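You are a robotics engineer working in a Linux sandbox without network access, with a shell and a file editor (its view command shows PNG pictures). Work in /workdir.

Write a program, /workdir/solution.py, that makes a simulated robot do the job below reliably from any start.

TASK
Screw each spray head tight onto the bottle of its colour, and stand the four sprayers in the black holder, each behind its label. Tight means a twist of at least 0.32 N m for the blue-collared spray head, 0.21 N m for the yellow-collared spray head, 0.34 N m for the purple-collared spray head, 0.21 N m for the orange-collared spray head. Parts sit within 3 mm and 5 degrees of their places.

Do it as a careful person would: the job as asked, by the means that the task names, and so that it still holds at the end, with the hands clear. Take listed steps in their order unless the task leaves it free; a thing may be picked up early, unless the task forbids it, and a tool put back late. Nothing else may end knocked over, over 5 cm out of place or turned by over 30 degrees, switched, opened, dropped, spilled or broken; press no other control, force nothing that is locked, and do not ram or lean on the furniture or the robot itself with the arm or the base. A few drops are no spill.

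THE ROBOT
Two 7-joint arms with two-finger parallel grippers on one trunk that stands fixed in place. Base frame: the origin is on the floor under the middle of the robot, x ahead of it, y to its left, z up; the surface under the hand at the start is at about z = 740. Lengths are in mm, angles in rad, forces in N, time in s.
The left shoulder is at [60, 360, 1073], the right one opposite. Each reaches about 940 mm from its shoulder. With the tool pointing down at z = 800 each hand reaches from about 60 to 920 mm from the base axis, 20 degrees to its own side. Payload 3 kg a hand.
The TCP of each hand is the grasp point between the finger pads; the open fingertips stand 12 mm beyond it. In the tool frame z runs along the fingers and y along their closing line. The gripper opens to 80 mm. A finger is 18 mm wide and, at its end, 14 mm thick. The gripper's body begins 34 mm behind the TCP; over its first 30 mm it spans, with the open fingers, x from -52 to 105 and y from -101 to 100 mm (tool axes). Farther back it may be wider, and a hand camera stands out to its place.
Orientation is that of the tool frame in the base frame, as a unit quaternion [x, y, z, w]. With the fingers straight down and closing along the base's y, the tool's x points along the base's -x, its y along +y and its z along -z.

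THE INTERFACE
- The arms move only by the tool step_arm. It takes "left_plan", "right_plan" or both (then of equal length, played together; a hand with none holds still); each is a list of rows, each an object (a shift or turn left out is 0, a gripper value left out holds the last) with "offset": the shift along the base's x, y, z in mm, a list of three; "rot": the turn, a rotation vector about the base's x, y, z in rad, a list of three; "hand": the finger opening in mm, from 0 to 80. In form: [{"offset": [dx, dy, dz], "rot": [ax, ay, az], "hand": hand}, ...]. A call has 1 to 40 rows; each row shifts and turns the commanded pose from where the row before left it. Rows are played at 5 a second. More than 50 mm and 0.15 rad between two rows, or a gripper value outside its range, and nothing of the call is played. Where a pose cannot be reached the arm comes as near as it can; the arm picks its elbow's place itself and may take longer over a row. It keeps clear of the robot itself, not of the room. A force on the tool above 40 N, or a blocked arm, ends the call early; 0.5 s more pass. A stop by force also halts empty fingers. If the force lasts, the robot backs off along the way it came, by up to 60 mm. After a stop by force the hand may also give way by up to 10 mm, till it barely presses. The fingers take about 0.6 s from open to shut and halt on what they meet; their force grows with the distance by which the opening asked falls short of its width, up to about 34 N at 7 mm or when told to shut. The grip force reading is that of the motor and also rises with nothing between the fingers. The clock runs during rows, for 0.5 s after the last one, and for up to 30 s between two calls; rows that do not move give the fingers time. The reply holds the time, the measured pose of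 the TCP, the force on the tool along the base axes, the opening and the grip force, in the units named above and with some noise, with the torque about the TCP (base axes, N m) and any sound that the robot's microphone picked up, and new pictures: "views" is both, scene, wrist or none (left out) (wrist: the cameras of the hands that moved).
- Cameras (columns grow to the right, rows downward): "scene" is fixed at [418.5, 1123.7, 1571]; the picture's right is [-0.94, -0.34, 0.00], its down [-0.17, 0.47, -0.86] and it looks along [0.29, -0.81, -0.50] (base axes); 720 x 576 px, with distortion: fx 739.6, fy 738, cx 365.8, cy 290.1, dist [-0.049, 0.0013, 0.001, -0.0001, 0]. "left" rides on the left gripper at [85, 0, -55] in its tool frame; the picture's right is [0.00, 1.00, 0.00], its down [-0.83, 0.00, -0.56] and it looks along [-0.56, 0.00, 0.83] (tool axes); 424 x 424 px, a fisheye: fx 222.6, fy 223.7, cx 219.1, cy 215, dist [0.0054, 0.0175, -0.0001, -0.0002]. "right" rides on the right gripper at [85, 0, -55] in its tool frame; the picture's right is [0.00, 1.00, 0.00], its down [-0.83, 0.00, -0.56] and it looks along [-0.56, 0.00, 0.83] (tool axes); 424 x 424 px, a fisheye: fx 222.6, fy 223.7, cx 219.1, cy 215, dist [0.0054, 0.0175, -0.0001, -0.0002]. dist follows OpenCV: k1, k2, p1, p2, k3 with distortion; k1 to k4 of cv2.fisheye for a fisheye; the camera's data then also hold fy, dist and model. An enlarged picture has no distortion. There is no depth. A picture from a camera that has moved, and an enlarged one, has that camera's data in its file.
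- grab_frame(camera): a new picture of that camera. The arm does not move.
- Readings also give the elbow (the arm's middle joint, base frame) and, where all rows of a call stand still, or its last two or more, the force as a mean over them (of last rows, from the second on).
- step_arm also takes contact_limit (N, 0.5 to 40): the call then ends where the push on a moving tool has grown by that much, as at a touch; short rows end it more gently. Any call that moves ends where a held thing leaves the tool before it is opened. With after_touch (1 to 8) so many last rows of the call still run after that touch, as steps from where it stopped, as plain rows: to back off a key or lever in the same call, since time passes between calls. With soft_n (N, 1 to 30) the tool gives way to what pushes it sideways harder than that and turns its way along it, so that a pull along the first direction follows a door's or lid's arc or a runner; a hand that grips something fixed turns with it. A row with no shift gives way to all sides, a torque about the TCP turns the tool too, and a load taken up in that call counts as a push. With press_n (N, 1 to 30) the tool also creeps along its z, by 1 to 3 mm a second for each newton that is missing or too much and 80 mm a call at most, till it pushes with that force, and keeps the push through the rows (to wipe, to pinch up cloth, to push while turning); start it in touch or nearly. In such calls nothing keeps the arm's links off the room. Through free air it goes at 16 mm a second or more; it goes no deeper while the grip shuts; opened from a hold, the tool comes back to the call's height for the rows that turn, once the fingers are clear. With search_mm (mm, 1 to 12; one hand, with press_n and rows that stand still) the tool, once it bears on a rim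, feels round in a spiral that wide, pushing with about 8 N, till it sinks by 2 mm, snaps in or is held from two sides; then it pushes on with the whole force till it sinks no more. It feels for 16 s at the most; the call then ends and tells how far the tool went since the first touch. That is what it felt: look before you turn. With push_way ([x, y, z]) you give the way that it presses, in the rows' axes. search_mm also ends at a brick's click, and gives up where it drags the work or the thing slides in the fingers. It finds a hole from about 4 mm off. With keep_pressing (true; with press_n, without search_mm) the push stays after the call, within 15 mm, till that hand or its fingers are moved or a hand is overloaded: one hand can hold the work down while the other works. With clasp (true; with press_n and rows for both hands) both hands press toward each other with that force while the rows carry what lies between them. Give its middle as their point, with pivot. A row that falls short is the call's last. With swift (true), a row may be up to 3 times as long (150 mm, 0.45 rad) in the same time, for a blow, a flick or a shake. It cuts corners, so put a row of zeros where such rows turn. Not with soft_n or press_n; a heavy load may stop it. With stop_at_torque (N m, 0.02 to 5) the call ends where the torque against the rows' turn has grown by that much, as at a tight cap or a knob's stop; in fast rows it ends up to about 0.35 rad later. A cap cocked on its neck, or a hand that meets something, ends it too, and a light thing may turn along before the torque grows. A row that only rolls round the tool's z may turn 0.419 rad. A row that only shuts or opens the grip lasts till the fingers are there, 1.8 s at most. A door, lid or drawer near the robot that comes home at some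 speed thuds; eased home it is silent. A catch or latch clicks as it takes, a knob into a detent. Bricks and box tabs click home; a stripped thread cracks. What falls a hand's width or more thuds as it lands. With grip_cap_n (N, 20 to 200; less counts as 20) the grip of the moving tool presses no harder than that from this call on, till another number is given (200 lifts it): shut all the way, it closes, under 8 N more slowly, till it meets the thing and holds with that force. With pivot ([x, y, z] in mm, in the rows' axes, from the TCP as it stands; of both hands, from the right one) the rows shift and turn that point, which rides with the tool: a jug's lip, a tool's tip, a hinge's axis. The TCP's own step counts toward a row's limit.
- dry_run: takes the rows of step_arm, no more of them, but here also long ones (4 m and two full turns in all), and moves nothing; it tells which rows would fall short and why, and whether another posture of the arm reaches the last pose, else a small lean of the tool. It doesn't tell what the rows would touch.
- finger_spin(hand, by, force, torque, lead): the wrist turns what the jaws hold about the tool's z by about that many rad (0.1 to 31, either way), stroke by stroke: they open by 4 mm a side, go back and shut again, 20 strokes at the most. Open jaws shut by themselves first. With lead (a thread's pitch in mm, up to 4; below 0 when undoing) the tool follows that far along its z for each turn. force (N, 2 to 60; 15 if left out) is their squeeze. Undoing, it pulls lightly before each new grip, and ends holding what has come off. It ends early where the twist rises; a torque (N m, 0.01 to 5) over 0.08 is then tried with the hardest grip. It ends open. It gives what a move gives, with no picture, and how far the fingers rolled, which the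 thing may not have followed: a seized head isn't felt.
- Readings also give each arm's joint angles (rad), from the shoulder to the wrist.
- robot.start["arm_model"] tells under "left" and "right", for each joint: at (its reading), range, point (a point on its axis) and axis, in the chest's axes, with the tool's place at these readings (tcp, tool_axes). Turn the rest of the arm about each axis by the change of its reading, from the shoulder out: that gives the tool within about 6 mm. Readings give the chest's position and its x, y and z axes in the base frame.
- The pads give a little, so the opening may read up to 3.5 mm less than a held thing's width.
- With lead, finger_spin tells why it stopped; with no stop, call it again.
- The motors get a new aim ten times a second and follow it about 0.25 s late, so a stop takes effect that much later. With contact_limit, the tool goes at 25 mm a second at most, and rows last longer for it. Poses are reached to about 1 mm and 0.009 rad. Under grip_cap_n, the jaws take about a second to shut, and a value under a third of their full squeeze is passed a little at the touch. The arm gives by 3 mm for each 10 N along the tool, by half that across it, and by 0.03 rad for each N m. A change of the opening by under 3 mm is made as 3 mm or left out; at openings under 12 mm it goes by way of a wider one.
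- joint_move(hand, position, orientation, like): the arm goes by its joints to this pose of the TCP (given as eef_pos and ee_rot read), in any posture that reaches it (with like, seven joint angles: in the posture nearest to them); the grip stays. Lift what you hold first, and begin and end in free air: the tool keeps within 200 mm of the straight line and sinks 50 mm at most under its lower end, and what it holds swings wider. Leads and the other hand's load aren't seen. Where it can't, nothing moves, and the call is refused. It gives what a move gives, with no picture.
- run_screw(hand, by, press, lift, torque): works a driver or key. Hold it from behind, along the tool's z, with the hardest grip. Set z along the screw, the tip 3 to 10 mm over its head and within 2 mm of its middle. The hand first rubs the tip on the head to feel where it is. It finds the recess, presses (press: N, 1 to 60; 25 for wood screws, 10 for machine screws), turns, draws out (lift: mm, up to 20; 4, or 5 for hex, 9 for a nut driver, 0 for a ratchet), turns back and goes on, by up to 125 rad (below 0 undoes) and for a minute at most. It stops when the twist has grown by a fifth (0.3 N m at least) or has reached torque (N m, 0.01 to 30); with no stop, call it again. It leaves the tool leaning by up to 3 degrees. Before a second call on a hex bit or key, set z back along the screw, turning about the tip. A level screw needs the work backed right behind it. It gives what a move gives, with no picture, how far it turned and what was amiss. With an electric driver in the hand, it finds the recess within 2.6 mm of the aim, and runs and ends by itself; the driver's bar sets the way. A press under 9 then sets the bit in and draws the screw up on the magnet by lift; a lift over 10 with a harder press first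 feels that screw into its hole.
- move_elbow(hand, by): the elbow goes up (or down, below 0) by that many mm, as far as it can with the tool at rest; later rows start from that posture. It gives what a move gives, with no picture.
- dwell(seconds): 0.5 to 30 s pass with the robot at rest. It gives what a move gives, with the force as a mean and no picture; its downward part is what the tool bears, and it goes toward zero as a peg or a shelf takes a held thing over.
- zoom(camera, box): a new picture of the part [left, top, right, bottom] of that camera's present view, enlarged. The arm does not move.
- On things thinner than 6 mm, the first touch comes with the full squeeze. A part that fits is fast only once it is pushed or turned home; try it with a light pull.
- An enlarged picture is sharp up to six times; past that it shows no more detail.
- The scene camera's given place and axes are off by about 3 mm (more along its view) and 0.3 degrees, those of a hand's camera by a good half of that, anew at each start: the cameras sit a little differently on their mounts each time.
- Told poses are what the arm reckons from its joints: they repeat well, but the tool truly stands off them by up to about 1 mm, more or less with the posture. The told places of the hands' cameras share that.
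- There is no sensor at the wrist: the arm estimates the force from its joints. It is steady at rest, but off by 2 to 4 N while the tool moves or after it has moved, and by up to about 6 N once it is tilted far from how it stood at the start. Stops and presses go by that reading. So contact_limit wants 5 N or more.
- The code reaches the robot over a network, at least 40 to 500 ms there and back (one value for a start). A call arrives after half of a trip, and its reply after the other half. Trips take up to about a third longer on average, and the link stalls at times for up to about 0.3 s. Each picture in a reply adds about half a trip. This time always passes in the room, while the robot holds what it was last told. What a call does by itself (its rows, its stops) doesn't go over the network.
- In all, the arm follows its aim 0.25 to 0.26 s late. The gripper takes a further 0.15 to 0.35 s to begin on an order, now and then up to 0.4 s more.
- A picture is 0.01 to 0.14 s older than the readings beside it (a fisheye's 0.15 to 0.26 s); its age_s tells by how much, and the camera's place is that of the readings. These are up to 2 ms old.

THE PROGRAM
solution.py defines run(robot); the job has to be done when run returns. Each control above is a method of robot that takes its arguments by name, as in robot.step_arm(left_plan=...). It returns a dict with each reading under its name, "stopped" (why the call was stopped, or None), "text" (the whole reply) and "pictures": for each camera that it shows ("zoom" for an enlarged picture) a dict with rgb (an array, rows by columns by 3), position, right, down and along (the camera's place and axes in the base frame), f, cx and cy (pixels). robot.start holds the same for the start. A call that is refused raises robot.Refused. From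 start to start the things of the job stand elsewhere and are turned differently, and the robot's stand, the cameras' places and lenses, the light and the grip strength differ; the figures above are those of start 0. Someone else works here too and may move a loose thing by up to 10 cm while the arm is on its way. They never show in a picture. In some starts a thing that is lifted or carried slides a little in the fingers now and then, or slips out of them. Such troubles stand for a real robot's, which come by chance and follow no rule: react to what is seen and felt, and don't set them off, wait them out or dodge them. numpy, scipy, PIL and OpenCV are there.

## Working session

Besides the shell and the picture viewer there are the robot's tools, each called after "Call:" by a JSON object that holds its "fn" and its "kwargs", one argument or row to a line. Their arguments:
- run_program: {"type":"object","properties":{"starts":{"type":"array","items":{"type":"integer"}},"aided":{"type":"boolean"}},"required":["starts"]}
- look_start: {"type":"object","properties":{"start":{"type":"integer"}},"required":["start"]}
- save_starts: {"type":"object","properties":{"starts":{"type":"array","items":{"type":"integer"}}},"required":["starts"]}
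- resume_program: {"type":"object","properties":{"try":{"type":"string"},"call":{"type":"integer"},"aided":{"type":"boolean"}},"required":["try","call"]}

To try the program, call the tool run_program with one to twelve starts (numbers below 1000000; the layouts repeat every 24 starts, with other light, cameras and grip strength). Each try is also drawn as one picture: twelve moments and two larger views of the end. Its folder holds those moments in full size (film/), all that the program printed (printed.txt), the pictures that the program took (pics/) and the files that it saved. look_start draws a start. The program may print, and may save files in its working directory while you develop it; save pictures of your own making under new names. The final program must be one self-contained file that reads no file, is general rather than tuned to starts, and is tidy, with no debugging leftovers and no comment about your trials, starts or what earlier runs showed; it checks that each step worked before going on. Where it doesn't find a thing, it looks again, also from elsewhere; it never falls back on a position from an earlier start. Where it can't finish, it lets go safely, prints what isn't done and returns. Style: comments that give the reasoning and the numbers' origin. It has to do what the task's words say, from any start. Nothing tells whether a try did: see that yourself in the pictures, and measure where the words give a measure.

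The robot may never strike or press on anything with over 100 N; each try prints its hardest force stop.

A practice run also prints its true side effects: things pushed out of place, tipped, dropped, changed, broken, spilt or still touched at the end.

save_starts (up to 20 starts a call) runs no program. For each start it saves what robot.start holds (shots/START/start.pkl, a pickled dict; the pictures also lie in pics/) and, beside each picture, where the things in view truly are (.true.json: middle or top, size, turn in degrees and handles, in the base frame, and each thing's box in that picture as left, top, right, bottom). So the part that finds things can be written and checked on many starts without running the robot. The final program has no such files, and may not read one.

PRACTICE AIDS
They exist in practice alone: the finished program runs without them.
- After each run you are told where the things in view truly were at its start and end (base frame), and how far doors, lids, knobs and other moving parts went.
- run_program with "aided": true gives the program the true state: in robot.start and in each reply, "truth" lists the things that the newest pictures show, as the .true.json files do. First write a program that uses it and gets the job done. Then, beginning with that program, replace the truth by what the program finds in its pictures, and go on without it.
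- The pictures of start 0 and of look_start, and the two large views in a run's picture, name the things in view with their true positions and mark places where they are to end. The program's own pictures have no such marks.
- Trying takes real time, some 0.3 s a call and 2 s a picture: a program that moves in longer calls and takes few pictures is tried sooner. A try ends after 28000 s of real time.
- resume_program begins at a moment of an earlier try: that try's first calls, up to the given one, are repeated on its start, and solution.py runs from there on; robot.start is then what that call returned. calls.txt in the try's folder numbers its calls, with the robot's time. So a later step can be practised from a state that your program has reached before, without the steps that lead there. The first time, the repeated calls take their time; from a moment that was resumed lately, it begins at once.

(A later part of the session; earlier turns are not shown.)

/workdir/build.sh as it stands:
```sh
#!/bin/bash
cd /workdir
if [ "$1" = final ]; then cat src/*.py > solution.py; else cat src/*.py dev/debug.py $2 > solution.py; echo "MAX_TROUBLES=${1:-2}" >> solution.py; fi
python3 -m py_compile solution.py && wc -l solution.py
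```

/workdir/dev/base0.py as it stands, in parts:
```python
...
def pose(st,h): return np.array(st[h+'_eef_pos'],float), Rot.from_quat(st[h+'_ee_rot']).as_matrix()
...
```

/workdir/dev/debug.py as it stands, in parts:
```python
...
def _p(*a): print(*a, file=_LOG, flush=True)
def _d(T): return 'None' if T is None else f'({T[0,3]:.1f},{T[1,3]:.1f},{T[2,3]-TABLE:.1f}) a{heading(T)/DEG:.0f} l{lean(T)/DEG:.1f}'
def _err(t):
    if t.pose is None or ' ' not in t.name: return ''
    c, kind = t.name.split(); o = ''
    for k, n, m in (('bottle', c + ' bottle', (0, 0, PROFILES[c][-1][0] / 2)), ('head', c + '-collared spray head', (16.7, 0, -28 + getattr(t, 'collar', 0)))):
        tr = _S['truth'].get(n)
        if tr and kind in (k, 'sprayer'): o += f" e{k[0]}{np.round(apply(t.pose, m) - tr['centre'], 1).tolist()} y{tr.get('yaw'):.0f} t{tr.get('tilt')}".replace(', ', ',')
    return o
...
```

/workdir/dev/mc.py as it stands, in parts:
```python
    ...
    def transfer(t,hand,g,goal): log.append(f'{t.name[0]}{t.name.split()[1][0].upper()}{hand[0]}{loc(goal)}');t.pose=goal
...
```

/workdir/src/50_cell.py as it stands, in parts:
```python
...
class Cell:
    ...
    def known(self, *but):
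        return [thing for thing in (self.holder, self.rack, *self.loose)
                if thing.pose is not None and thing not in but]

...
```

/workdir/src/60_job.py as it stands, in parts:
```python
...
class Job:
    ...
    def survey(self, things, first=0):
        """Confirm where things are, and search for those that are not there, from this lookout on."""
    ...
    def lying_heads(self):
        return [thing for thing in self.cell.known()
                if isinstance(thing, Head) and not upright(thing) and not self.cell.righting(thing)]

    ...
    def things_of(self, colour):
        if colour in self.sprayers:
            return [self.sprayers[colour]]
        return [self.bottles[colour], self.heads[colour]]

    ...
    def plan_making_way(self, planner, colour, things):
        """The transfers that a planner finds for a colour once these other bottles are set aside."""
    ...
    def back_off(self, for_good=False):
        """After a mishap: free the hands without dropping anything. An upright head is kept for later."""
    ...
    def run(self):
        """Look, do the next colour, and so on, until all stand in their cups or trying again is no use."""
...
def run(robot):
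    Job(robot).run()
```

```bash
cd /workdir && cat src/50_cell.py
```

```text
# ---------------------------------------------------------------------------------------------
# The robot's hands
# ---------------------------------------------------------------------------------------------

MOST_ROWS = 40  # in one call
ROW_TURN = 0.145  # rad; a row may turn 0.15
TOUCH = 7.0  # N; the force reading wanders by up to 4 N while the tool moves


class Hands:
    """Moves and readings. A hand's load is the thing that it holds and the tool's pose on it."""

    def __init__(self, robot):
        self.robot, self.state = robot, robot.start
        self.arms = {hand: Kinematics(robot.start, hand) for hand in HANDS}
        self.loads = {}

    def pose(self, hand):
        pose = shift(*self.state[f"{hand}_eef_pos"])
        pose[:3, :3] = Rotation.from_quat(self.state[f"{hand}_ee_rot"]).as_matrix()
        return pose

    def opening(self, hand):
        return self.state[f"{hand}_grip_width"]

    def joints(self, hand):
        return np.array(self.state[f"{hand}_joint angles"])

    def body(self, hand):
        return Thing(hand, hand_parts(hand, round(self.opening(hand))), self.pose(hand))

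    def arm(self, hand):
        return Thing(f"{hand}-arm", self.arms[hand].links(self.joints(hand)), np.eye(4))

    def load(self, hand):
        return self.loads[hand][0] if hand in self.loads else None

    def hand_on(self, thing):
        return next((hand for hand in HANDS if self.load(hand) is thing), None)

    def attach(self, hand, thing):
        """From now on the thing, where it is believed to be, moves with the hand."""
        self.loads[hand] = thing, inverse(thing.pose) @ self.pose(hand)

    def holding_at(self, hand, pose):
        """The tool's pose that brings its load to this pose."""
        return pose @ self.loads[hand][1]

    def rows(self, hand, poses):
        poses = np.array([self.pose(hand), *poses])
        return [{"offset": twist[:3].tolist(), "rot": twist[3:].tolist()}
                for twist in difference(poses[:-1], poses[1:])]

    def play(self, hand, rows, **options):
        """Play rows; returns why they were stopped, or None."""
        for first in range(0, len(rows), MOST_ROWS):
            self.state = self.robot.step_arm(**{f"{hand}_plan": rows[first:first + MOST_ROWS]}, **options)
            if self.state["stopped"]:
                break
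        for holder, (thing, hold) in list(self.loads.items()):
            thing.pose = self.pose(holder) @ inverse(hold)
            if self.opening(holder) < 1.0:  # even a tube keeps the jaws 2 mm apart
                del self.loads[holder]
                thing.pose = shift(z=-clearance(thing)) @ thing.pose  # the best guess till it is seen again
                raise Trouble(f"the {thing.name} slipped out of the {holder} hand")
        return self.state["stopped"]

    def follow(self, hand, stretches, step, **options):
        """Go through the poses at step mm a row, pausing after each stretch to keep its corner."""
        poses = [self.pose(hand)]
        for stretch in stretches:
            for pose in stretch:
                poses += list(line(poses[-1], pose, step, min(ROW_TURN, step / Leg.LEVER)))
            poses += poses[-1:] * 2
        return self.play(hand, self.rows(hand, poses[1:]), **options)

    def move(self, hand, goal, step=20, within=1.5, **options):
        """Go straight to a pose, and make up for what the arm falls short."""
        if not self.arms[hand].reaches(goal):  # an arm that has been stretched out is hard to bend again
            raise Trouble(f"{place(goal).round()} is out of the {hand} hand's reach")
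        for _ in range(3):
            miss = difference(self.pose(hand), goal)
            if length(miss[:3]) < within and length(miss[3:]) < within / 100:
                return
            stopped = self.follow(hand, [[goal]], step, **options)
            if stopped:
                raise Trouble(stopped)
        if length(place(self.pose(hand)) - place(goal)) > 3 + within:
            raise Trouble(f"the {hand} hand does not get to its place")

    def lower(self, hand, depth):
        """Go down by depth at most, to the lightest touch that the arm feels; returns whether it came."""
        return bool(self.play(hand, [{"offset": [0, 0, -1.5]}] * int(depth / 1.5), contact_limit=5))

    def grip(self, hand, opening):
        """Work the jaws; the still rows cover the gripper's delay."""
        self.play(hand, [{"hand": float(opening)}, {}, {}])

    def unwind(self, hand):
        """Rows slowly wind an arm's first and third joints against each other; undo that in free air."""
        (joints,), (slack,) = self.arms[hand].solve(self.pose(hand))
        change = abs(joints - self.joints(hand))
        if slack > 0.1 and change[0] > 0.4 and change[6] < 2 and not self.load(hand):
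            with suppress(self.robot.Refused):  # then it is done at the next chance
                self.state = self.robot.joint_move(hand=hand, position=self.state[f"{hand}_eef_pos"],
                                                   orientation=self.state[f"{hand}_ee_rot"],
                                                   like=joints.tolist())

    def in_reach(self, hand, poses):
        """Whether the robot says that it can go through these poses."""
        poses = poses[::-(len(poses) // MOST_ROWS + 1)][::-1]
        try:
            reply = self.robot.dry_run(**{f"{hand}_plan": self.rows(hand, poses)})
        except self.robot.Refused:
            return False
        return "fall short" not in reply["text"]


# ---------------------------------------------------------------------------------------------
# The work cell: where things are, and getting about among them
# ---------------------------------------------------------------------------------------------

# Standard deviations (mm, rad) of what is known of a pose before a look.
FLAT = [30, 30, 0.3, 1e-3, 1e-3, 0.2]  # standing on a level surface
LYING = [20, 20, 0.3, 0.1, 0.1, 0.3]
LOOSE = [20, 20, 20, 0.3, 0.3, 0.3]
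HANGING = [20, 20, 1, 0.03, 0.03, 0.3]
HELD = [4, 1, 4, 0.05, 0.15, 0.05]  # in the tool frame, where the pads fix y
MATCHED = 0.65  # a thing in its true pose matches nearly all of its outline, in a false one under half


def gaze(eye, target):
    """The tool's pose that puts its camera at eye, aimed at target, with the fingers below."""
    x, y, z = np.subtract(target, eye)
    # The camera sits at (85, 0, -55) in the tool frame and is turned 34 degrees to the fingers.
    tilt = np.arctan2(np.hypot(x, y), -z) / DEG - 34
    return shift(*eye) @ turn(z=np.arctan2(y, x)) @ tilted(tilt) @ shift(-85, 0, 55)


class Cell:
    """What the robot believes about its surroundings, and the means to look and to move in them."""

    def __init__(self, robot):
        self.robot, self.hands = robot, Hands(robot)
        self.holder, self.rack = Thing("holder", holder_parts()), Thing("rack", rack_parts())
        self.room = Thing("room", room_parts())
        self.labels = None
        self.loose = []
        self.white = {camera: np.ones(3) for camera in (*HANDS, "scene")}
        self.corrections = {hand: np.zeros(3) for hand in HANDS}
        self.start_poses = {hand: self.hands.pose(hand) for hand in HANDS}

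    def known(self, *but):
        return [thing for thing in (self.holder, self.rack, *self.loose)
                if thing.pose is not None and thing not in but]

    def in_sight(self):
        return self.known() + [*map(self.hands.body, HANDS), *map(self.hands.arm, HANDS)]

    def cup(self, colour):
        return self.holder.pose @ shift(y=CUP_YS[self.labels.index(colour)], z=CUP_FLOOR)

    def mouths(self):
        return [thing.mouth() for thing in self.known() if isinstance(thing, Bottle)]

    def righting(self, thing):
        """The poses by which a head that is cocked in a ring or a neck comes upright; else none."""
        if isinstance(thing, Head) and lean(thing.pose) > 5 * DEG:
            rings = [apply(self.rack.pose, (x, 0, RING_FLOOR)) for x in RING_XS if self.rack in self.known()]
            for hole in filter(thing.threads, self.mouths() + rings):
                eased = thing.pose @ shift(z=8)
                height = length(place(eased) - hole)
                return [eased, shift(*hole) @ shift(z=height) @ turn(z=heading(thing.pose))]
        return []

    # Pictures

    def view(self, camera, picture):
        if camera == "scene":  # its 3 mm and 0.3 degrees come to 8 mm at the table
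            return View(picture, self.white[camera], camera, camera, 8.0)
        tool = self.hands.pose(camera)
        return View(picture, self.white[camera], camera, (camera, *np.round(place(tool))), 0.8,
                    tool[:3, :3] @ self.corrections[camera])

    def overview(self, cameras=(*HANDS, "scene")):
        return [self.view(camera, self.robot.grab_frame(camera=camera)["pictures"][camera])
                for camera in cameras]

    def close_ups(self, cameras, point, radius):
        """Enlarged views of a ball, from those of the cameras that have it in their picture."""
        views = []
        for camera in cameras:
            # A hand's camera sees the point now as it saw this other one at the start.
            lens = View(self.robot.start["pictures"][camera], 1, camera, camera, 0)
            seen = point if camera == "scene" else apply(
                self.start_poses[camera] @ inverse(self.hands.pose(camera)), point)
            pixel = lens.project(seen)[0]
            if lens.contains(pixel, 15):
                # Enlarging by more than six times shows no more detail.
                half = np.clip(radius * lens.focal[0] / length(seen - lens.eye), lens.size[0] / 12, 140)
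                pixel = np.clip(pixel, half, lens.size - half)
                box = [int(edge) for edge in (*pixel - half, *pixel + half)]
                views.append(self.view(camera, self.robot.zoom(camera=camera, box=box)["pictures"]["zoom"]))
        return views

    def balance(self):
        """Take the white of each camera from the bench, the palest thing in front of the robot."""
        spots = [(x, y, TABLE) for x in range(480, 860, 10) for y in range(-260, 100, 10)]
        for view in self.overview():
            pixels = view.project(spots)
            colours = sample(view.rgb, pixels[view.contains(pixels)][None])[0]
            pale = colours.min(1) >= np.percentile(colours.min(1), 60)
            self.white[view.camera] = self.white[view.camera] * np.median(colours[pale], 0)

    def calibrate(self, hand):
        """Find how the camera sits on its mount from where it sees the open fingers' pads."""
        tool = self.hands.pose(hand)
        pads = Thing("pads", PAD_PARTS, tool)
        views = [view for y in (-45, 45) for view in self.close_ups([hand], apply(tool, (0, y, 3)), 24)]
        for view in views:
            view.doubt = 1e-3
        if fit({pads: (tool, [5, 5, 5, 1e-4, 1e-4, 1e-4])}, views, [], 5)[pads] < MATCHED:
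            return False
        self.corrections[hand] = self.corrections[hand] - place(inverse(tool) @ pads.pose)
        return True

    # Finding things

    def doubt(self, thing):
        """Settle a thing on what bears it; returns what is known of its pose before a look."""
        if self.hands.hand_on(thing):
            return self.hands.pose(self.hands.hand_on(thing)), HELD
        if thing is self.holder:
            return thing.pose, [30, 30, 0.3, 1e-3, 1e-3, 0.01]
        x, y, z = place(thing.pose)
        if isinstance(thing, Head):
            in_bottle = any(map(thing.threads, self.mouths()))
            if upright(thing) and abs(z - TABLE - RING_FLOOR) < 10 and not in_bottle:
                thing.pose = shift(x, y, TABLE + RING_FLOOR) @ turn(z=heading(thing.pose))
                return thing.pose, HANGING
        else:
            outside = (abs(apply(inverse(self.holder.pose), (x, y, z))[:2]) - (50, 200)).max()
            # From above, a bottle that leans or stands on its head looks much like one on its foot;
            # but only the holder could prop it up like that.
            level = lean(thing.pose) < 7 * DEG and z < TABLE + 15
            if level or outside > 45 and abs(lean(thing.pose) - 90 * DEG) > 45 * DEG:
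                thing.pose = shift(x, y, TABLE + (outside < 0) * CUP_FLOOR) @ turn(z=heading(thing.pose))
                return thing.pose, FLAT
        # What lies rests on the table or on the rack's foot, which fixes its distance from a camera.
        points, ground = apply(thing.pose, thing.skin()), TABLE
        if self.rack.pose is not None:
            over_foot = (abs(apply(inverse(self.rack.pose), points)) < RACK_FOOT - 2)[:, :2].all(1)
            ground += RACK_FOOT[2] * over_foot
        afloat = (points[:, 2] - ground).min()
        if abs(afloat) < 12 and lean(thing.pose) > 70 * DEG:
            thing.pose = shift(z=-afloat) @ thing.pose
            return shift(*thing.ball()[0]), LYING
        return thing.pose, LOOSE

    def match(self, things, views, reach=10.0):
        """Fit things to the views; returns the worst share of matched outline among them."""
        doubts = {thing: self.doubt(thing) for thing in things}
        return min(fit(doubts, views, self.in_sight(), reach).values()) if views else 0.0

    def best_match(self, thing, guesses, views):
        """Leave the thing in the best pose that the guesses lead to; returns how well it matches."""
        best = (0.0, None)
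        for guess in guesses:
            thing.pose = guess
            fit({thing: (guess, LOOSE)}, views, self.in_sight(), 20)
            share = self.match([thing], views)
            if share > best[0] and clearance(thing) > -12:  # nothing can be sunk in the table
                best = share, thing.pose
            if best[0] > 0.93:  # no other guess could do much better
                break
        share, thing.pose = best
        return share

    def confirm(self, thing, views):
        """Whether a thing still is where it was; its pose, known from close by, is kept if so."""
        pose = thing.pose
        middle, radius = thing.ball()
        for closer in (False, True):
            views = self.close_ups((*HANDS, "scene"), middle, radius + 20) if closer else views
            if self.match([thing], views, 8) > MATCHED:
                if length(thing.ball()[0] - middle) < 4:
                    thing.pose = pose
                return True
            thing.pose = pose
        return False

    def find(self, thing, views):
        """Search the bench and its borders for a thing; its pose is None if it does not show."""
        low, high = apply(self.holder.pose, BENCH + [(-40, -110, 0), (-22, 90, 0)])[:, :2]
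        guesses = search(thing, thing.rests, views, self.known(thing), low, high)
        # A bottle is big enough to be sure of from afar; anything less clear gets a closer look.
        if not isinstance(thing, Head) and self.best_match(thing, guesses, views) > 0.85:
            return True
        tried = []
        for guess in guesses:
            thing.pose = guess
            middle, radius = thing.ball()
            if any(length(middle - other) < 40 for other in tried):
                continue
            tried.append(middle)
            close = self.close_ups((*HANDS, "scene"), middle, radius + 45)
            corners = np.clip(middle[:2] + [[-radius - 70], [radius + 70]], low, high)
            nearby = search(thing, thing.rests + [None], close, self.known(thing), *corners) if close else []
            # The scene camera alone could take something of the same tint farther off for the thing.
            if self.best_match(thing, nearby, close) > MATCHED and any(
                    len(outline(thing, thing.colour, view, self.in_sight())[0]) > 10
                    for view in close if view.camera in HANDS):
                return True
        thing.pose = None
        return False

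    def find_holder(self, views):
        self.holder.pose = search_holder(views)
        fit({self.holder: (self.holder.pose, FLAT)}, views, self.in_sight(), 20)
        self.labels = read_labels(self.holder.pose, views)
        self.holder.parts = holder_parts(self.labels or ())
        self.room.pose = self.holder.pose = self.holder.pose if self.labels else None

    def rack_poses(self, heads):
        """The poses of the rack in which these heads hang in its rings."""
        spots = np.array(sorted((place(head.pose) for head in heads), key=lambda spot: spot[0]))
        along = spots[-1] - spots[0] if len(spots) > 1 else self.holder.pose[:3, 0]
        rings = np.round(length(spots - spots[0]) / RING_PITCH)
        middle = shift(*spots.mean(0)[:2], TABLE) @ turn(z=np.arctan2(along[1], along[0]))
        return [middle @ shift(-RING_XS[0] - RING_PITCH * (first + rings.mean()))
                for first in range(max(1, len(RING_XS) - int(rings[-1])))]

    def find_rack(self):
        """The white rack hardly shows on the white bench, but the heads that hang in it do."""
        heads = [thing for thing in self.known() if isinstance(thing, Head) and upright(thing)]
        if not heads:
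            return
        options = self.rack_poses(heads)
        views = self.close_ups((*HANDS, "scene"), place(np.mean(options, 0)) + (0, 0, 90), 180)
        # With an end ring empty, the edges tell which end that is.
        best = np.argmax([edge_strength(Thing("rack", self.rack.parts, pose), views, self.in_sight())
                          for pose in options])
        self.rack.pose = options[best]
        # Once the rings are known to hide half of each collar, the heads come out better.
        self.match(heads, views)
        self.rack.pose = min(self.rack_poses(heads), key=lambda pose: length(place(pose - options[best])))

    # Getting about

    def obstacles(self, *but, hand=None):
        """All that is known, but for some things; with hand given, the other hand as well."""
        things = self.known(*but) + ([self.room] if self.room.pose is not None else [])
        return Obstacles(things + ([self.hands.body(OTHER[hand])] if hand else []))

    def routes(self, hand, start, roll, goal, clouds, obstacles, keep_low=False):
        """Ways from start, where the wrist has this roll, to goal that the whole arm can go."""
        legs = [Leg(self.hands.arms[hand], roll, start, goal, long_way, clouds, obstacles)
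                for long_way in (False, True)]
        legs = [leg for leg in legs if leg.turnable()]
        return itertools.chain(*[leg.ways(keep_low) for leg in legs],
                               *[leg.wriggle(margin) for margin in (6, 4, 3) for leg in legs])

    def travel(self, hand, goal):
        """Take a hand and its load to a pose, clear of everything."""
        hands, load = self.hands, self.hands.load(hand)
        start = hands.pose(hand)
        if apart(start, goal) < 5:
            return
        clouds = [hand_skin(hand, round(hands.opening(hand)))]
        if load:
            clouds.append(apply(inverse(start) @ load.pose, load.skin()))
        keep_low = isinstance(load, (Bottle, Sprayer)) and upright(load)
        for stretches, margin in self.routes(hand, start, hands.joints(hand)[6], goal, clouds,
                                             self.obstacles(load, hand=hand), keep_low):
            if hands.in_reach(hand, sum(stretches, [])):
                # The arm lags behind its aim, so the tighter the way, the slower it goes.
                stopped = hands.follow(hand, stretches, min(2 * margin, 30 if load else 45))
                if stopped:
                    raise Trouble(stopped)
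                hands.move(hand, goal, within=3)
                return
        raise NoWay(f"the {hand} hand finds no way to {place(goal).round()}")

    def watch(self, hand, eye, target):
        """Take a hand's camera to eye, high over the things, and aim it at target."""
        self.travel(hand, gaze(eye, target))
        self.hands.unwind(hand)

    def stand_by(self, hand, *spots):
        """Park a hand on its own side of where the other will work, watching that place."""
        spots = np.array(spots)
        target = np.r_[spots.mean(0)[:2], TABLE + 120]
        side = OUTWARD[hand]
        # 380 mm leave room for both wrists; and a hand stays on its own side of the robot.
        busy = np.r_[spots[:, 1], place(self.hands.pose(OTHER[hand]))[1]]
        y = side * max((side * busy).max() + 380, 150)
        self.watch(hand, (min(target[0], 500), y, TABLE + 430), target)
```

```bash
cd /workdir && cat > dev/push.py <<'EOF'
# practice only: force a push on each lying head, twice, then mount it
def _main(j):
    c=j.cell
    j.survey(c.loose)
    lying=j.lying_heads()
    _p('LYING',[h.name for h in lying])
    if not lying: return
    h=lying[0]
    for k in range(2):
        tr=None
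        for count in range(3):
            others=[t for t in c.known(*j.things_of(h.colour))[::-1] if isinstance(t,(Bottle,Sprayer))]
            for things in itertools.combinations(others,count):
                tr=j.plan_making_way(j.plan_pushing,h.colour,things)
                if tr is not None: break
            if tr is not None: break
        if tr is None: _p('NO PUSH'); print('NO PUSH'); break
        before=h.pose.copy()
        try:
            for thing,plan in tr: j.handler.transfer(thing,*plan)
        except Trouble as t: print('push:',t)
        j.back_off(); j.survey(c.loose)
        _p('PUSHED',_d(before),'->',_d(h.pose),'goal',_d(tr[-1][1].goal),_err(h))
        print('PUSHED',_d(before),'->',_d(h.pose),'goal',_d(tr[-1][1].goal))
    sc=j.screw
    def screw(s):
        if s.colour==h.colour: print('MOUNTED');raise KeyboardInterrupt
        sc(s)
    j.screw=screw
    j.run()
EOF
./build.sh 9 dev/push.py; nproc; sed -n 1,80p dev/mc.py
```

```text
2336 solution.py
2
# offline: run Job.run's planning with abstract actions, with a head dropped at a random place
_argv=__import__('sys').argv;_name=__name__;__name__='x'
exec(open('/workdir/dev/plan.py').read())
__name__=_name
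import os,io,contextlib
def snapshot(j): return dict(holder=j.cell.holder.pose,rack=j.cell.rack.pose,things=[(t.name,t.pose,getattr(t,'tight',0)) for t in j.cell.loose])
def restore(n,s):
    j=Job(FakeRobot(n));c=j.cell;c.room.pose=c.holder.pose=s['holder'];c.rack.pose=s['rack'];c.labels=['orange','purple','yellow','blue'];c.loose=[]
    for name,p,tight in s['things']:
        col,k=name.split()
        if k=='sprayer': t=j.sprayers[col]=Sprayer(col,p);t.seat(SEATED);t.tight=tight
        else: t=(j.heads if k=='head' else j.bottles)[col];t.pose=p
        c.loose.append(t)
    return j
def abstract(j,log,on_feed=None):
    c=j.cell;no=lambda *a,**k:None;loc=lambda p:str(place(inverse(c.holder.pose)@p)[:2].round().astype(int).tolist()).replace(' ','')
    j.survey=j.back_off=j.look_out=j.measure_at_holder=c.stand_by=j.handler.lift_out=no
    class Taken(Exception): pass
    def transfer(t,hand,g,goal): log.append(f'{t.name[0]}{t.name.split()[1][0].upper()}{hand[0]}{loc(goal)}');t.pose=goal
    def take(hand,t,g):
        if isinstance(t,Sprayer): raise Taken
        if on_feed: on_feed(t.colour)
        t.pose=j.bottles[t.colour].seats()[0];log.append(f'{t.name[0]}-on')
    def screw(s):
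        w=j.waist_grasp(s,place(s.pose))
        if not w: raise Trouble('no waist')
        s.seat(SEATED);s.tight=True;s.pose=shift(*place(s.pose))@turn(z=np.arctan2(w.pose[1,2],w.pose[0,2])+25*DEG)
    shelve,ps,last=j.shelve,j.plan_shelving,[None]
    def plan_shelving(s): last[0]=ps(s);return last[0]
    def shelve2(s):
        try: shelve(s)
        except Taken: s.pose=last[0].goal;log.append(f'{s.name[0]}-cup')
    j.handler.transfer,j.handler.take,j.screw,j.shelve,j.plan_shelving=transfer,take,screw,shelve2,plan_shelving
def play(j,log,limit=4):
    class Stop(BaseException): pass
    bad=[]
    def pr(x):
        bad.append(x);log.append('!'+x[15:50])
        if len(bad)>=limit or len(bad)>1 and 'none of' in bad[-1] and log[-2]==log[-1] : raise Stop
    globals()['print']=pr
    try: j.run()
    except Stop: pass
    finally: del globals()['print']
    return all(c in j.sprayers and j.off_centre(j.sprayers[c])<1 for c in COLOURS)
def nominal(n):
    j=truejob(n);log=[];S=[];abstract(j,log,lambda col:S.append((n,col,snapshot(j))));t=time.time();ok=play(j,log)
    return f'{n} {ok} {time.time()-t:.0f}s '+' '.join(log),S
def landing(j,col,R):
    c=j.cell;h=j.heads[col];others=Obstacles(c.known(h));a,b=place(h.pose)[:2],place(j.bottles[col].pose)[:2];skin=h.skin()
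    while True:
        xy=a+R.random()*(b-a)+R.normal(size=2)*95
        l=apply(inverse(c.holder.pose),(*xy,TABLE))
        if not(-300<l[0]<150 and -365<l[1]<300): continue
        P=shift(*xy)@turn(z=R.random()*6.283)
        if abs(l[0])<45 and abs(l[1])<190:
            P=P@shift(z=TABLE+37.5)@turn(x=R.choice([-1,1])*90*DEG)
            if min(np.hypot(l[0],l[1]-y) for y in CUP_YS)<25 and Obstacles(c.known(h,c.holder)).gap(apply(P,skin))>0: return P
        else:
            P=P@Head.rests[R.integers(1,3)]
            if others.gap(apply(P,skin))>0: return P
def trial(k):
    R=np.random.default_rng(k);S=pickle.load(open('/tmp/mc_states.pkl','rb'));n,col,s=S[R.integers(len(S))]
    j=restore(n,s);h=j.heads[col];h.pose=landing(j,col,R);return j,n,col
def case_(k):
    j,n,col=trial(k);h=j.heads[col];log=[];abstract(j,log);t=time.time()
    head=f'{k} L{n} {col} done{len(j.sprayers)} {place(inverse(j.cell.holder.pose)@h.pose).round().astype(int).tolist()} a{heading(h.pose)/DEG:.0f}'
    done=list(j.sprayers);pn,mk=j.plan_next,j.make
    j.plan_next=lambda *a:(done[-1],[]) if done else pn(*a)
    j.make=lambda c:done.pop() if done else mk(c)
    ok=play(j,log,6)
    return f"{'ok  ' if ok else 'FAIL'} {head} {time.time()-t:.0f}s "+' '.join(log)
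if __name__=='__main__':
    if _argv[1]=='nominal':
        S=[]
        for o,s in Pool(2).imap(nominal,range(24)): print(o,flush=True);S+=s
        if not os.path.exists('/tmp/mc_states.pkl'): pickle.dump(S,open('/tmp/mc_states.pkl','wb'))
    else:
        for o in Pool(2).imap_unordered(case_,eval(_argv[1])): print(o,flush=True)
```

Call:
{"fn": "run_program", "kwargs": {
  "starts": [10,11,21,1,12,2,8],
  "aided": true
}}

```text
start 10: the program ran to its end; ended at 294 s after 186 calls; force stops 0; side effects: none; picture: runs/042_start10/film.png
truly, at the start (base frame, mm): blue bottle middle [715.0, 301.0, 809.0], turned 3.0 degrees; yellow bottle middle [590.0, 85.0, 811.0], turned 177.0 degrees; purple bottle middle [941.0, 257.0, 809.0], turned -58.0 degrees; orange bottle middle [542.0, 234.0, 811.0], turned -94.0 degrees; blue-collared spray head middle [813.0, -285.0, 839.0], turned -90.0 degrees; yellow-collared spray head middle [616.0, -214.0, 764.0], turned -73.0 degrees; purple-collared spray head middle [673.0, -285.0, 839.0], turned -90.0 degrees; orange-collared spray head middle [743.0, -285.0, 839.0], turned -90.0 degrees; purple trigger middle [673.0, -257.0, 885.0], turned to -0.0 degrees (shut 0.0, open 20.0); orange trigger middle [743.0, -257.0, 885.0], turned to -0.0 degrees (shut 0.0, open 20.0); blue trigger middle [813.0, -257.0, 885.0], turned to -0.0 degrees (shut 0.0, open 20.0); yellow trigger middle [565.0, -200.0, 755.0], turned to -0.0 degrees (shut 0.0, open 20.0)
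truly, at the end (base frame, mm): blue bottle middle [715.0, 301.0, 809.0], turned 3.0 degrees; yellow bottle middle [533.0, 131.0, 811.0], turned 180.0 degrees; purple bottle middle [941.0, 257.0, 809.0], turned -58.0 degrees; orange bottle middle [885.0, 133.0, 811.0], turned 167.0 degrees; blue-collared spray head middle [813.0, -285.0, 839.0], turned -90.0 degrees; yellow-collared spray head middle [533.0, 114.0, 845.0], turned 90.0 degrees; purple-collared spray head middle [673.0, -285.0, 839.0], turned -90.0 degrees; orange-collared spray head middle [743.0, -285.0, 839.0], turned -90.0 degrees; yellow trigger middle [533.0, 85.0, 892.0], turned to -0.0 degrees (shut 0.0, open 20.0); folded teal t-shirt middle [567.0, 628.0, 788.0], turned -90.0 degrees; folded teal t-shirt middle [566.0, 623.0, 769.0], turned -89.0 degrees; purple trigger middle [673.0, -257.0, 885.0], turned to -0.0 degrees (shut 0.0, open 20.0); folded teal t-shirt middle [562.0, 628.0, 750.0], turned -91.0 degrees
truly, parts that move: purple trigger turns from 0 (shut) to 20 (open) degrees: -0 at the start, -0 to -0 on the way, -0 at the end; orange trigger turns from 0 (shut) to 20 (open) degrees: -0 at the start, -0 to -0 on the way, -0 at the end; blue trigger turns from 0 (shut) to 20 (open) degrees: -0 at the start, -0 to -0 on the way, -0 at the end; yellow trigger turns from 0 (shut) to 20 (open) degrees: -0 at the start, -0 to -0 on the way, -0 at the end
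push: the yellow head may have turned as it was pushed
PUSHED (595.2,-238.6,19.4) a106 l100.4 -> (600.8,-170.1,19.5) a131 l101.3 goal (621.8,-190.5,19.4) a106 l100.4
push: the yellow head may have turned as it was pushed
PUSHED (600.8,-170.1,19.5) a131 l101.3 -> (575.0,-109.6,19.5) a172 l101.4 goal (609.7,-115.8,19.5) a131 l101.3
Looking again: the right hand missed the yellow bottle
MOUNTED

start 11: the program ran to its end; ended at 272 s after 143 calls; force stops 0; side effects: none; picture: runs/042_start11/film.png
truly, at the start (base frame, mm): blue bottle middle [708.0, 310.0, 809.0], turned -88.0 degrees; yellow bottle middle [592.0, 108.0, 811.0], turned 147.0 degrees; purple bottle middle [864.0, 323.0, 809.0], turned -93.0 degrees; orange bottle middle [580.0, 239.0, 811.0], turned -148.0 degrees; blue-collared spray head middle [813.0, -285.0, 839.0], turned -90.0 degrees; yellow-collared spray head middle [594.0, -229.0, 761.0], turned 61.0 degrees; purple-collared spray head middle [673.0, -285.0, 839.0], turned -90.0 degrees; orange-collared spray head middle [743.0, -285.0, 839.0], turned -90.0 degrees; purple trigger middle [673.0, -257.0, 885.0], turned to -0.0 degrees (shut 0.0, open 20.0); orange trigger middle [743.0, -257.0, 885.0], turned to -0.0 degrees (shut 0.0, open 20.0); blue trigger middle [813.0, -257.0, 885.0], turned to -0.0 degrees (shut 0.0, open 20.0); yellow trigger middle [620.0, -276.0, 756.0], turned to -0.0 degrees (shut 0.0, open 20.0); folded teal t-shirt middle [568.0, 628.0, 788.0], turned -90.0 degrees; folded teal t-shirt middle [567.0, 623.0, 769.0], turned -89.0 degrees
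truly, at the end (base frame, mm): blue bottle middle [708.0, 310.0, 809.0], turned -88.0 degrees; yellow bottle middle [531.0, -19.0, 811.0], turned 140.0 degrees; purple bottle middle [864.0, 323.0, 809.0], turned -93.0 degrees; orange bottle middle [580.0, 239.0, 811.0], turned -148.0 degrees; blue-collared spray head middle [813.0, -285.0, 839.0], turned -90.0 degrees; yellow-collared spray head middle [531.0, -36.0, 845.0], turned 90.0 degrees; purple-collared spray head middle [677.0, -302.0, 842.0], turned -92.0 degrees; orange-collared spray head middle [743.0, -285.0, 839.0], turned -90.0 degrees; yellow trigger middle [531.0, -65.0, 892.0], turned to -0.0 degrees (shut 0.0, open 20.0); purple trigger middle [673.0, -256.0, 870.0], turned to -0.0 degrees (shut 0.0, open 20.0); orange trigger middle [743.0, -257.0, 885.0], turned to -0.0 degrees (shut 0.0, open 20.0); blue trigger middle [813.0, -257.0, 885.0], turned to -0.0 degrees (shut 0.0, open 20.0)
truly, parts that move: purple trigger turns from 0 (shut) to 20 (open) degrees: -0 at the start, -0 to -0 on the way, -0 at the end; orange trigger turns from 0 (shut) to 20 (open) degrees: -0 at the start, -0 to -0 on the way, -0 at the end; blue trigger turns from 0 (shut) to 20 (open) degrees: -0 at the start, -0 to -0 on the way, -0 at the end; yellow trigger turns from 0 (shut) to 20 (open) degrees: -0 at the start, -0 to -0 on the way, -0 at the end
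push: the yellow head may have turned as it was pushed
PUSHED (628.3,-227.6,18.3) a-120 l95.3 -> (672.0,-230.8,18.3) a-128 l95.4 goal (682.7,-219.3,18.3) a-120 l95.3
NO PUSH
MOUNTED

start 21: the program ran to its end; ended at 232 s after 103 calls; force stops 0; side effects: none; picture: runs/042_start21/film.png
truly, at the start (base frame, mm): blue bottle middle [706.0, 297.0, 809.0], turned -87.0 degrees; yellow bottle middle [548.0, 164.0, 811.0], turned -119.0 degrees; purple bottle middle [904.0, 252.0, 809.0], turned -89.0 degrees; orange bottle middle [543.0, 298.0, 811.0], turned -64.0 degrees; blue-collared spray head middle [813.0, -285.0, 839.0], turned -90.0 degrees; yellow-collared spray head middle [571.0, -266.0, 771.0], turned 17.0 degrees; purple-collared spray head middle [673.0, -285.0, 839.0], turned -90.0 degrees; orange-collared spray head middle [743.0, -285.0, 839.0], turned -90.0 degrees; purple trigger middle [673.0, -257.0, 885.0], turned to -0.0 degrees (shut 0.0, open 20.0); orange trigger middle [743.0, -257.0, 885.0], turned to -0.0 degrees (shut 0.0, open 20.0); blue trigger middle [813.0, -257.0, 885.0], turned to -0.0 degrees (shut 0.0, open 20.0); yellow trigger middle [558.0, -317.0, 757.0], turned to -0.0 degrees (shut 0.0, open 20.0)
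truly, at the end (base frame, mm): blue bottle middle [706.0, 297.0, 809.0], turned -87.0 degrees; yellow bottle middle [532.0, 39.0, 811.0], turned -129.0 degrees; purple bottle middle [904.0, 252.0, 809.0], turned -89.0 degrees; orange bottle middle [543.0, 298.0, 811.0], turned -64.0 degrees; blue-collared spray head middle [813.0, -285.0, 839.0], turned -90.0 degrees; yellow-collared spray head middle [532.0, 22.0, 845.0], turned 90.0 degrees; purple-collared spray head middle [673.0, -285.0, 839.0], turned -90.0 degrees; orange-collared spray head middle [743.0, -285.0, 839.0], turned -90.0 degrees; yellow trigger middle [532.0, -6.0, 892.0], turned to -0.0 degrees (shut 0.0, open 20.0); purple trigger middle [673.0, -257.0, 885.0], turned to -0.0 degrees (shut 0.0, open 20.0); orange trigger middle [743.0, -257.0, 885.0], turned to -0.0 degrees (shut 0.0, open 20.0)
truly, parts that move: purple trigger turns from 0 (shut) to 20 (open) degrees: -0 at the start, -0 to -0 on the way, -0 at the end; orange trigger turns from 0 (shut) to 20 (open) degrees: -0 at the start, -0 to -0 on the way, -0 at the end; blue trigger turns from 0 (shut) to 20 (open) degrees: -0 at the start, -0 to -0 on the way, -0 at the end; yellow trigger turns from 0 (shut) to 20 (open) degrees: -0 at the start, -0 to -0 on the way, -0 at the end
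NO PUSH
MOUNTED

start 1: the program ran to its end; ended at 252 s after 134 calls; force stops 0; side effects: none; picture: runs/042_start1/film.png
truly, at the start (base frame, mm): blue bottle middle [650.0, 69.0, 809.0], turned -92.0 degrees; yellow bottle middle [549.0, -109.0, 811.0], turned -110.0 degrees; purple bottle middle [845.0, -19.0, 809.0], turned -108.0 degrees; orange bottle middle [524.0, 35.0, 811.0], turned -85.0 degrees; blue-collared spray head middle [767.0, -467.0, 760.0], turned -65.0 degrees; yellow-collared spray head middle [553.0, -535.0, 839.0], turned -90.0 degrees; purple-collared spray head middle [623.0, -535.0, 839.0], turned -90.0 degrees; orange-collared spray head middle [693.0, -535.0, 839.0], turned -90.0 degrees; yellow trigger middle [553.0, -507.0, 885.0], turned to -0.0 degrees (shut 0.0, open 20.0); price ticket middle [543.0, -885.0, 767.0], turned -90.0 degrees
truly, at the end (base frame, mm): blue bottle middle [478.0, -360.0, 809.0], turned -77.0 degrees; yellow bottle middle [549.0, -109.0, 811.0], turned -110.0 degrees; purple bottle middle [845.0, -19.0, 809.0], turned -108.0 degrees; orange bottle middle [524.0, 35.0, 811.0], turned -85.0 degrees; blue-collared spray head middle [478.0, -343.0, 842.0], turned -90.0 degrees; yellow-collared spray head middle [553.0, -535.0, 839.0], turned -90.0 degrees; purple-collared spray head middle [623.0, -535.0, 839.0], turned -90.0 degrees; orange-collared spray head middle [693.0, -535.0, 839.0], turned -90.0 degrees; blue trigger middle [478.0, -314.0, 889.0], turned to -0.0 degrees (shut 0.0, open 20.0); yellow trigger middle [553.0, -507.0, 885.0], turned to -0.0 degrees (shut 0.0, open 20.0); purple trigger middle [623.0, -507.0, 885.0], turned to -0.0 degrees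 (shut 0.0, open 20.0); orange trigger middle [693.0, -507.0, 885.0], turned to -0.0 degrees (shut 0.0, open 20.0)
truly, parts that move: yellow trigger turns from 0 (shut) to 20 (open) degrees: -0 at the start, -0 to -0 on the way, -0 at the end; purple trigger turns from 0 (shut) to 20 (open) degrees: -0 at the start, -0 to -0 on the way, -0 at the end; orange trigger turns from 0 (shut) to 20 (open) degrees: -0 at the start, -0 to -0 on the way, -0 at the end; blue trigger turns from 0 (shut) to 20 (open) degrees: -0 at the start, -0 to -0 on the way, -0 at the end
NO PUSH
Looking again: the blue bottle is not where it was
MOUNTED

start 12: the program ran to its end; ended at 1300 s after 599 calls; force stops 0; side effects: none; picture: runs/042_start12/film.png
truly, at the start (base frame, mm): blue bottle middle [605.0, -6.0, 809.0], turned -176.0 degrees; yellow bottle middle [528.0, -214.0, 811.0], turned -109.0 degrees; purple bottle middle [836.0, -39.0, 809.0], turned -74.0 degrees; orange bottle middle [476.0, 8.0, 811.0], turned -94.0 degrees; blue-collared spray head middle [732.0, -579.0, 764.0], turned 146.0 degrees; yellow-collared spray head middle [503.0, -585.0, 839.0], turned -90.0 degrees; purple-collared spray head middle [573.0, -585.0, 839.0], turned -90.0 degrees; orange-collared spray head middle [643.0, -585.0, 839.0], turned -90.0 degrees; yellow trigger middle [503.0, -557.0, 885.0], turned to -0.0 degrees (shut 0.0, open 20.0); purple trigger middle [573.0, -557.0, 885.0], turned to -0.0 degrees (shut 0.0, open 20.0); orange trigger middle [643.0, -557.0, 885.0], turned to -0.0 degrees (shut 0.0, open 20.0)
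truly, at the end (base frame, mm): blue bottle middle [605.0, -6.0, 809.0], turned -176.0 degrees; yellow bottle middle [669.0, -237.0, 815.0], turned 54.0 degrees; purple bottle middle [669.0, -337.0, 813.0], turned -107.0 degrees; orange bottle middle [668.0, -438.0, 815.0], turned 84.0 degrees; blue-collared spray head middle [718.0, -599.0, 764.0], turned 146.0 degrees; yellow-collared spray head middle [686.0, -237.0, 846.0], turned 180.0 degrees; purple-collared spray head middle [686.0, -337.0, 843.0], turned -180.0 degrees; orange-collared spray head middle [685.0, -438.0, 846.0], turned -180.0 degrees; orange trigger middle [713.0, -438.0, 892.0], turned to -0.0 degrees (shut 0.0, open 20.0); yellow trigger middle [714.0, -237.0, 892.0], turned to -0.0 degrees (shut 0.0, open 20.0); purple trigger middle [714.0, -337.0, 889.0], turned to -0.0 degrees (shut 0.0, open 20.0); blue trigger middle [767.0, -577.0, 755.0], turned to -0.0 degrees (shut 0.0, open 20.0)
truly, parts that move: yellow trigger turns from 0 (shut) to 20 (open) degrees: -0 at the start, -0 to -0 on the way, -0 at the end; purple trigger turns from 0 (shut) to 20 (open) degrees: -0 at the start, -0 to -0 on the way, -0 at the end; orange trigger turns from 0 (shut) to 20 (open) degrees: -0 at the start, -0 to -0 on the way, -0 at the end; blue trigger turns from 0 (shut) to 20 (open) degrees: -0 at the start, -0 to -0 on the way, -0 at the end
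push: the blue head may have turned as it was pushed
PUSHED (735.1,-546.9,19.4) a-35 l100.5 -> (728.3,-571.0,19.1) a-34 l99.7 goal (700.2,-589.4,19.4) a-35 l100.5
NO PUSH
Looking again: the yellow head slipped out of the right hand
Looking again: none of the remaining things is found and within reach
Looking again: none of the remaining things is found and within reach
Looking again: none of the remaining things is found and within reach
Looking again: none of the remaining things is found and within reach
Looking again: none of the remaining things is found and within reach
Not done: the blue sprayer

start 2: the program ran to its end; ended at 1116 s after 554 calls; force stops 0; side effects: none; picture: runs/042_start2/film.png
truly, at the start (base frame, mm): blue bottle middle [612.0, 102.0, 809.0], turned -108.0 degrees; yellow bottle middle [503.0, -117.0, 811.0], turned -83.0 degrees; purple bottle middle [835.0, 56.0, 809.0], turned -72.0 degrees; orange bottle middle [428.0, 51.0, 811.0], turned -95.0 degrees; blue-collared spray head middle [713.0, -485.0, 839.0], turned -90.0 degrees; yellow-collared spray head middle [503.0, -485.0, 839.0], turned -90.0 degrees; purple-collared spray head middle [574.0, -451.0, 766.0], turned 91.0 degrees; orange-collared spray head middle [643.0, -485.0, 839.0], turned -90.0 degrees; yellow trigger middle [503.0, -457.0, 885.0], turned to -0.0 degrees (shut 0.0, open 20.0); orange trigger middle [643.0, -457.0, 885.0], turned to -0.0 degrees (shut 0.0, open 20.0); blue trigger middle [713.0, -457.0, 885.0], turned to -0.0 degrees (shut 0.0, open 20.0)
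truly, at the end (base frame, mm): blue bottle middle [668.0, -37.0, 813.0], turned -132.0 degrees; yellow bottle middle [668.0, -138.0, 815.0], turned 96.0 degrees; purple bottle middle [433.0, -66.0, 809.0], turned -109.0 degrees; orange bottle middle [668.0, -337.0, 815.0], turned -125.0 degrees; blue-collared spray head middle [685.0, -37.0, 843.0], turned 179.0 degrees; yellow-collared spray head middle [685.0, -138.0, 846.0], turned 180.0 degrees; purple-collared spray head middle [450.0, -61.0, 842.0], turned -165.0 degrees; orange-collared spray head middle [685.0, -337.0, 846.0], turned -179.0 degrees; purple trigger middle [477.0, -54.0, 889.0], turned to -0.0 degrees (shut 0.0, open 20.0); yellow trigger middle [713.0, -138.0, 892.0], turned to -0.0 degrees (shut 0.0, open 20.0); blue trigger middle [714.0, -38.0, 889.0], turned to -0.0 degrees (shut 0.0, open 20.0); orange trigger middle [714.0, -337.0, 892.0], turned to -0.0 degrees (shut 0.0, open 20.0); folded teal t-shirt middle [468.0, 428.0, 788.0], turned -90.0 degrees; folded teal t-shirt middle [467.0, 423.0, 769.0], turned -89.0 degrees; folded teal t-shirt middle [462.0, 427.0, 750.0], turned -91.0 degrees
truly, parts that move: yellow trigger turns from 0 (shut) to 20 (open) degrees: -0 at the start, -0 to -0 on the way, -0 at the end; orange trigger turns from 0 (shut) to 20 (open) degrees: -0 at the start, -0 to -0 on the way, -0 at the end; blue trigger turns from 0 (shut) to 20 (open) degrees: -0 at the start, -0 to -0 on the way, -0 at the end; purple trigger turns from 0 (shut) to 20 (open) degrees: -0 at the start, -0 to -0 on the way, -0 at the end
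NO PUSH
MOUNTED

start 8: the program ran to its end; ended at 1153 s after 600 calls; force stops 0; side effects: none; picture: runs/042_start8/film.png
truly, at the start (base frame, mm): blue bottle middle [715.0, 387.0, 809.0], turned -83.0 degrees; yellow bottle middle [611.0, 142.0, 811.0], turned 51.0 degrees; purple bottle middle [919.0, 300.0, 809.0], turned -45.0 degrees; orange bottle middle [582.0, 324.0, 811.0], turned 146.0 degrees; blue-collared spray head middle [853.0, -166.0, 766.0], turned -142.0 degrees; yellow-collared spray head middle [603.0, -185.0, 839.0], turned -90.0 degrees; purple-collared spray head middle [673.0, -185.0, 839.0], turned -90.0 degrees; orange-collared spray head middle [743.0, -185.0, 839.0], turned -90.0 degrees; purple trigger middle [673.0, -157.0, 885.0], turned to -0.0 degrees (shut 0.0, open 20.0); yellow trigger middle [603.0, -157.0, 885.0], turned to -0.0 degrees (shut 0.0, open 20.0); orange trigger middle [743.0, -157.0, 885.0], turned to -0.0 degrees (shut 0.0, open 20.0); blue trigger middle [848.0, -112.0, 760.0], turned to -0.0 degrees (shut 0.0, open 20.0)
truly, at the end (base frame, mm): blue bottle middle [529.0, 229.0, 809.0], turned -107.0 degrees; yellow bottle middle [768.0, 163.0, 815.0], turned 28.0 degrees; purple bottle middle [768.0, 63.0, 813.0], turned -178.0 degrees; orange bottle middle [768.0, -37.0, 815.0], turned 130.0 degrees; blue-collared spray head middle [530.0, 212.0, 842.0], turned 90.0 degrees; yellow-collared spray head middle [785.0, 163.0, 846.0], turned -179.0 degrees; purple-collared spray head middle [785.0, 64.0, 843.0], turned -179.0 degrees; orange-collared spray head middle [786.0, -37.0, 846.0], turned -179.0 degrees; blue trigger middle [530.0, 184.0, 889.0], turned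 to -0.0 degrees (shut 0.0, open 20.0); yellow trigger middle [813.0, 164.0, 892.0], turned to -0.0 degrees (shut 0.0, open 20.0); purple trigger middle [813.0, 64.0, 889.0], turned to -0.0 degrees (shut 0.0, open 20.0); folded teal t-shirt middle [567.0, 728.0, 788.0], turned -90.0 degrees; folded teal t-shirt middle [566.0, 723.0, 769.0], turned -89.0 degrees; orange trigger middle [814.0, -37.0, 892.0], turned to -0.0 degrees (shut 0.0, open 20.0); folded teal t-shirt middle [562.0, 728.0, 750.0], turned -91.0 degrees
truly, parts that move: purple trigger turns from 0 (shut) to 20 (open) degrees: -0 at the start, -0 to -0 on the way, -0 at the end; yellow trigger turns from 0 (shut) to 20 (open) degrees: -0 at the start, -0 to -0 on the way, -0 at the end; orange trigger turns from 0 (shut) to 20 (open) degrees: -0 at the start, -0 to -0 on the way, -0 at the end; blue trigger turns from 0 (shut) to 20 (open) degrees: -0 at the start, -0 to -0 on the way, -0 at the end
NO PUSH
Looking again: the orange bottle is not where it was
MOUNTED
```

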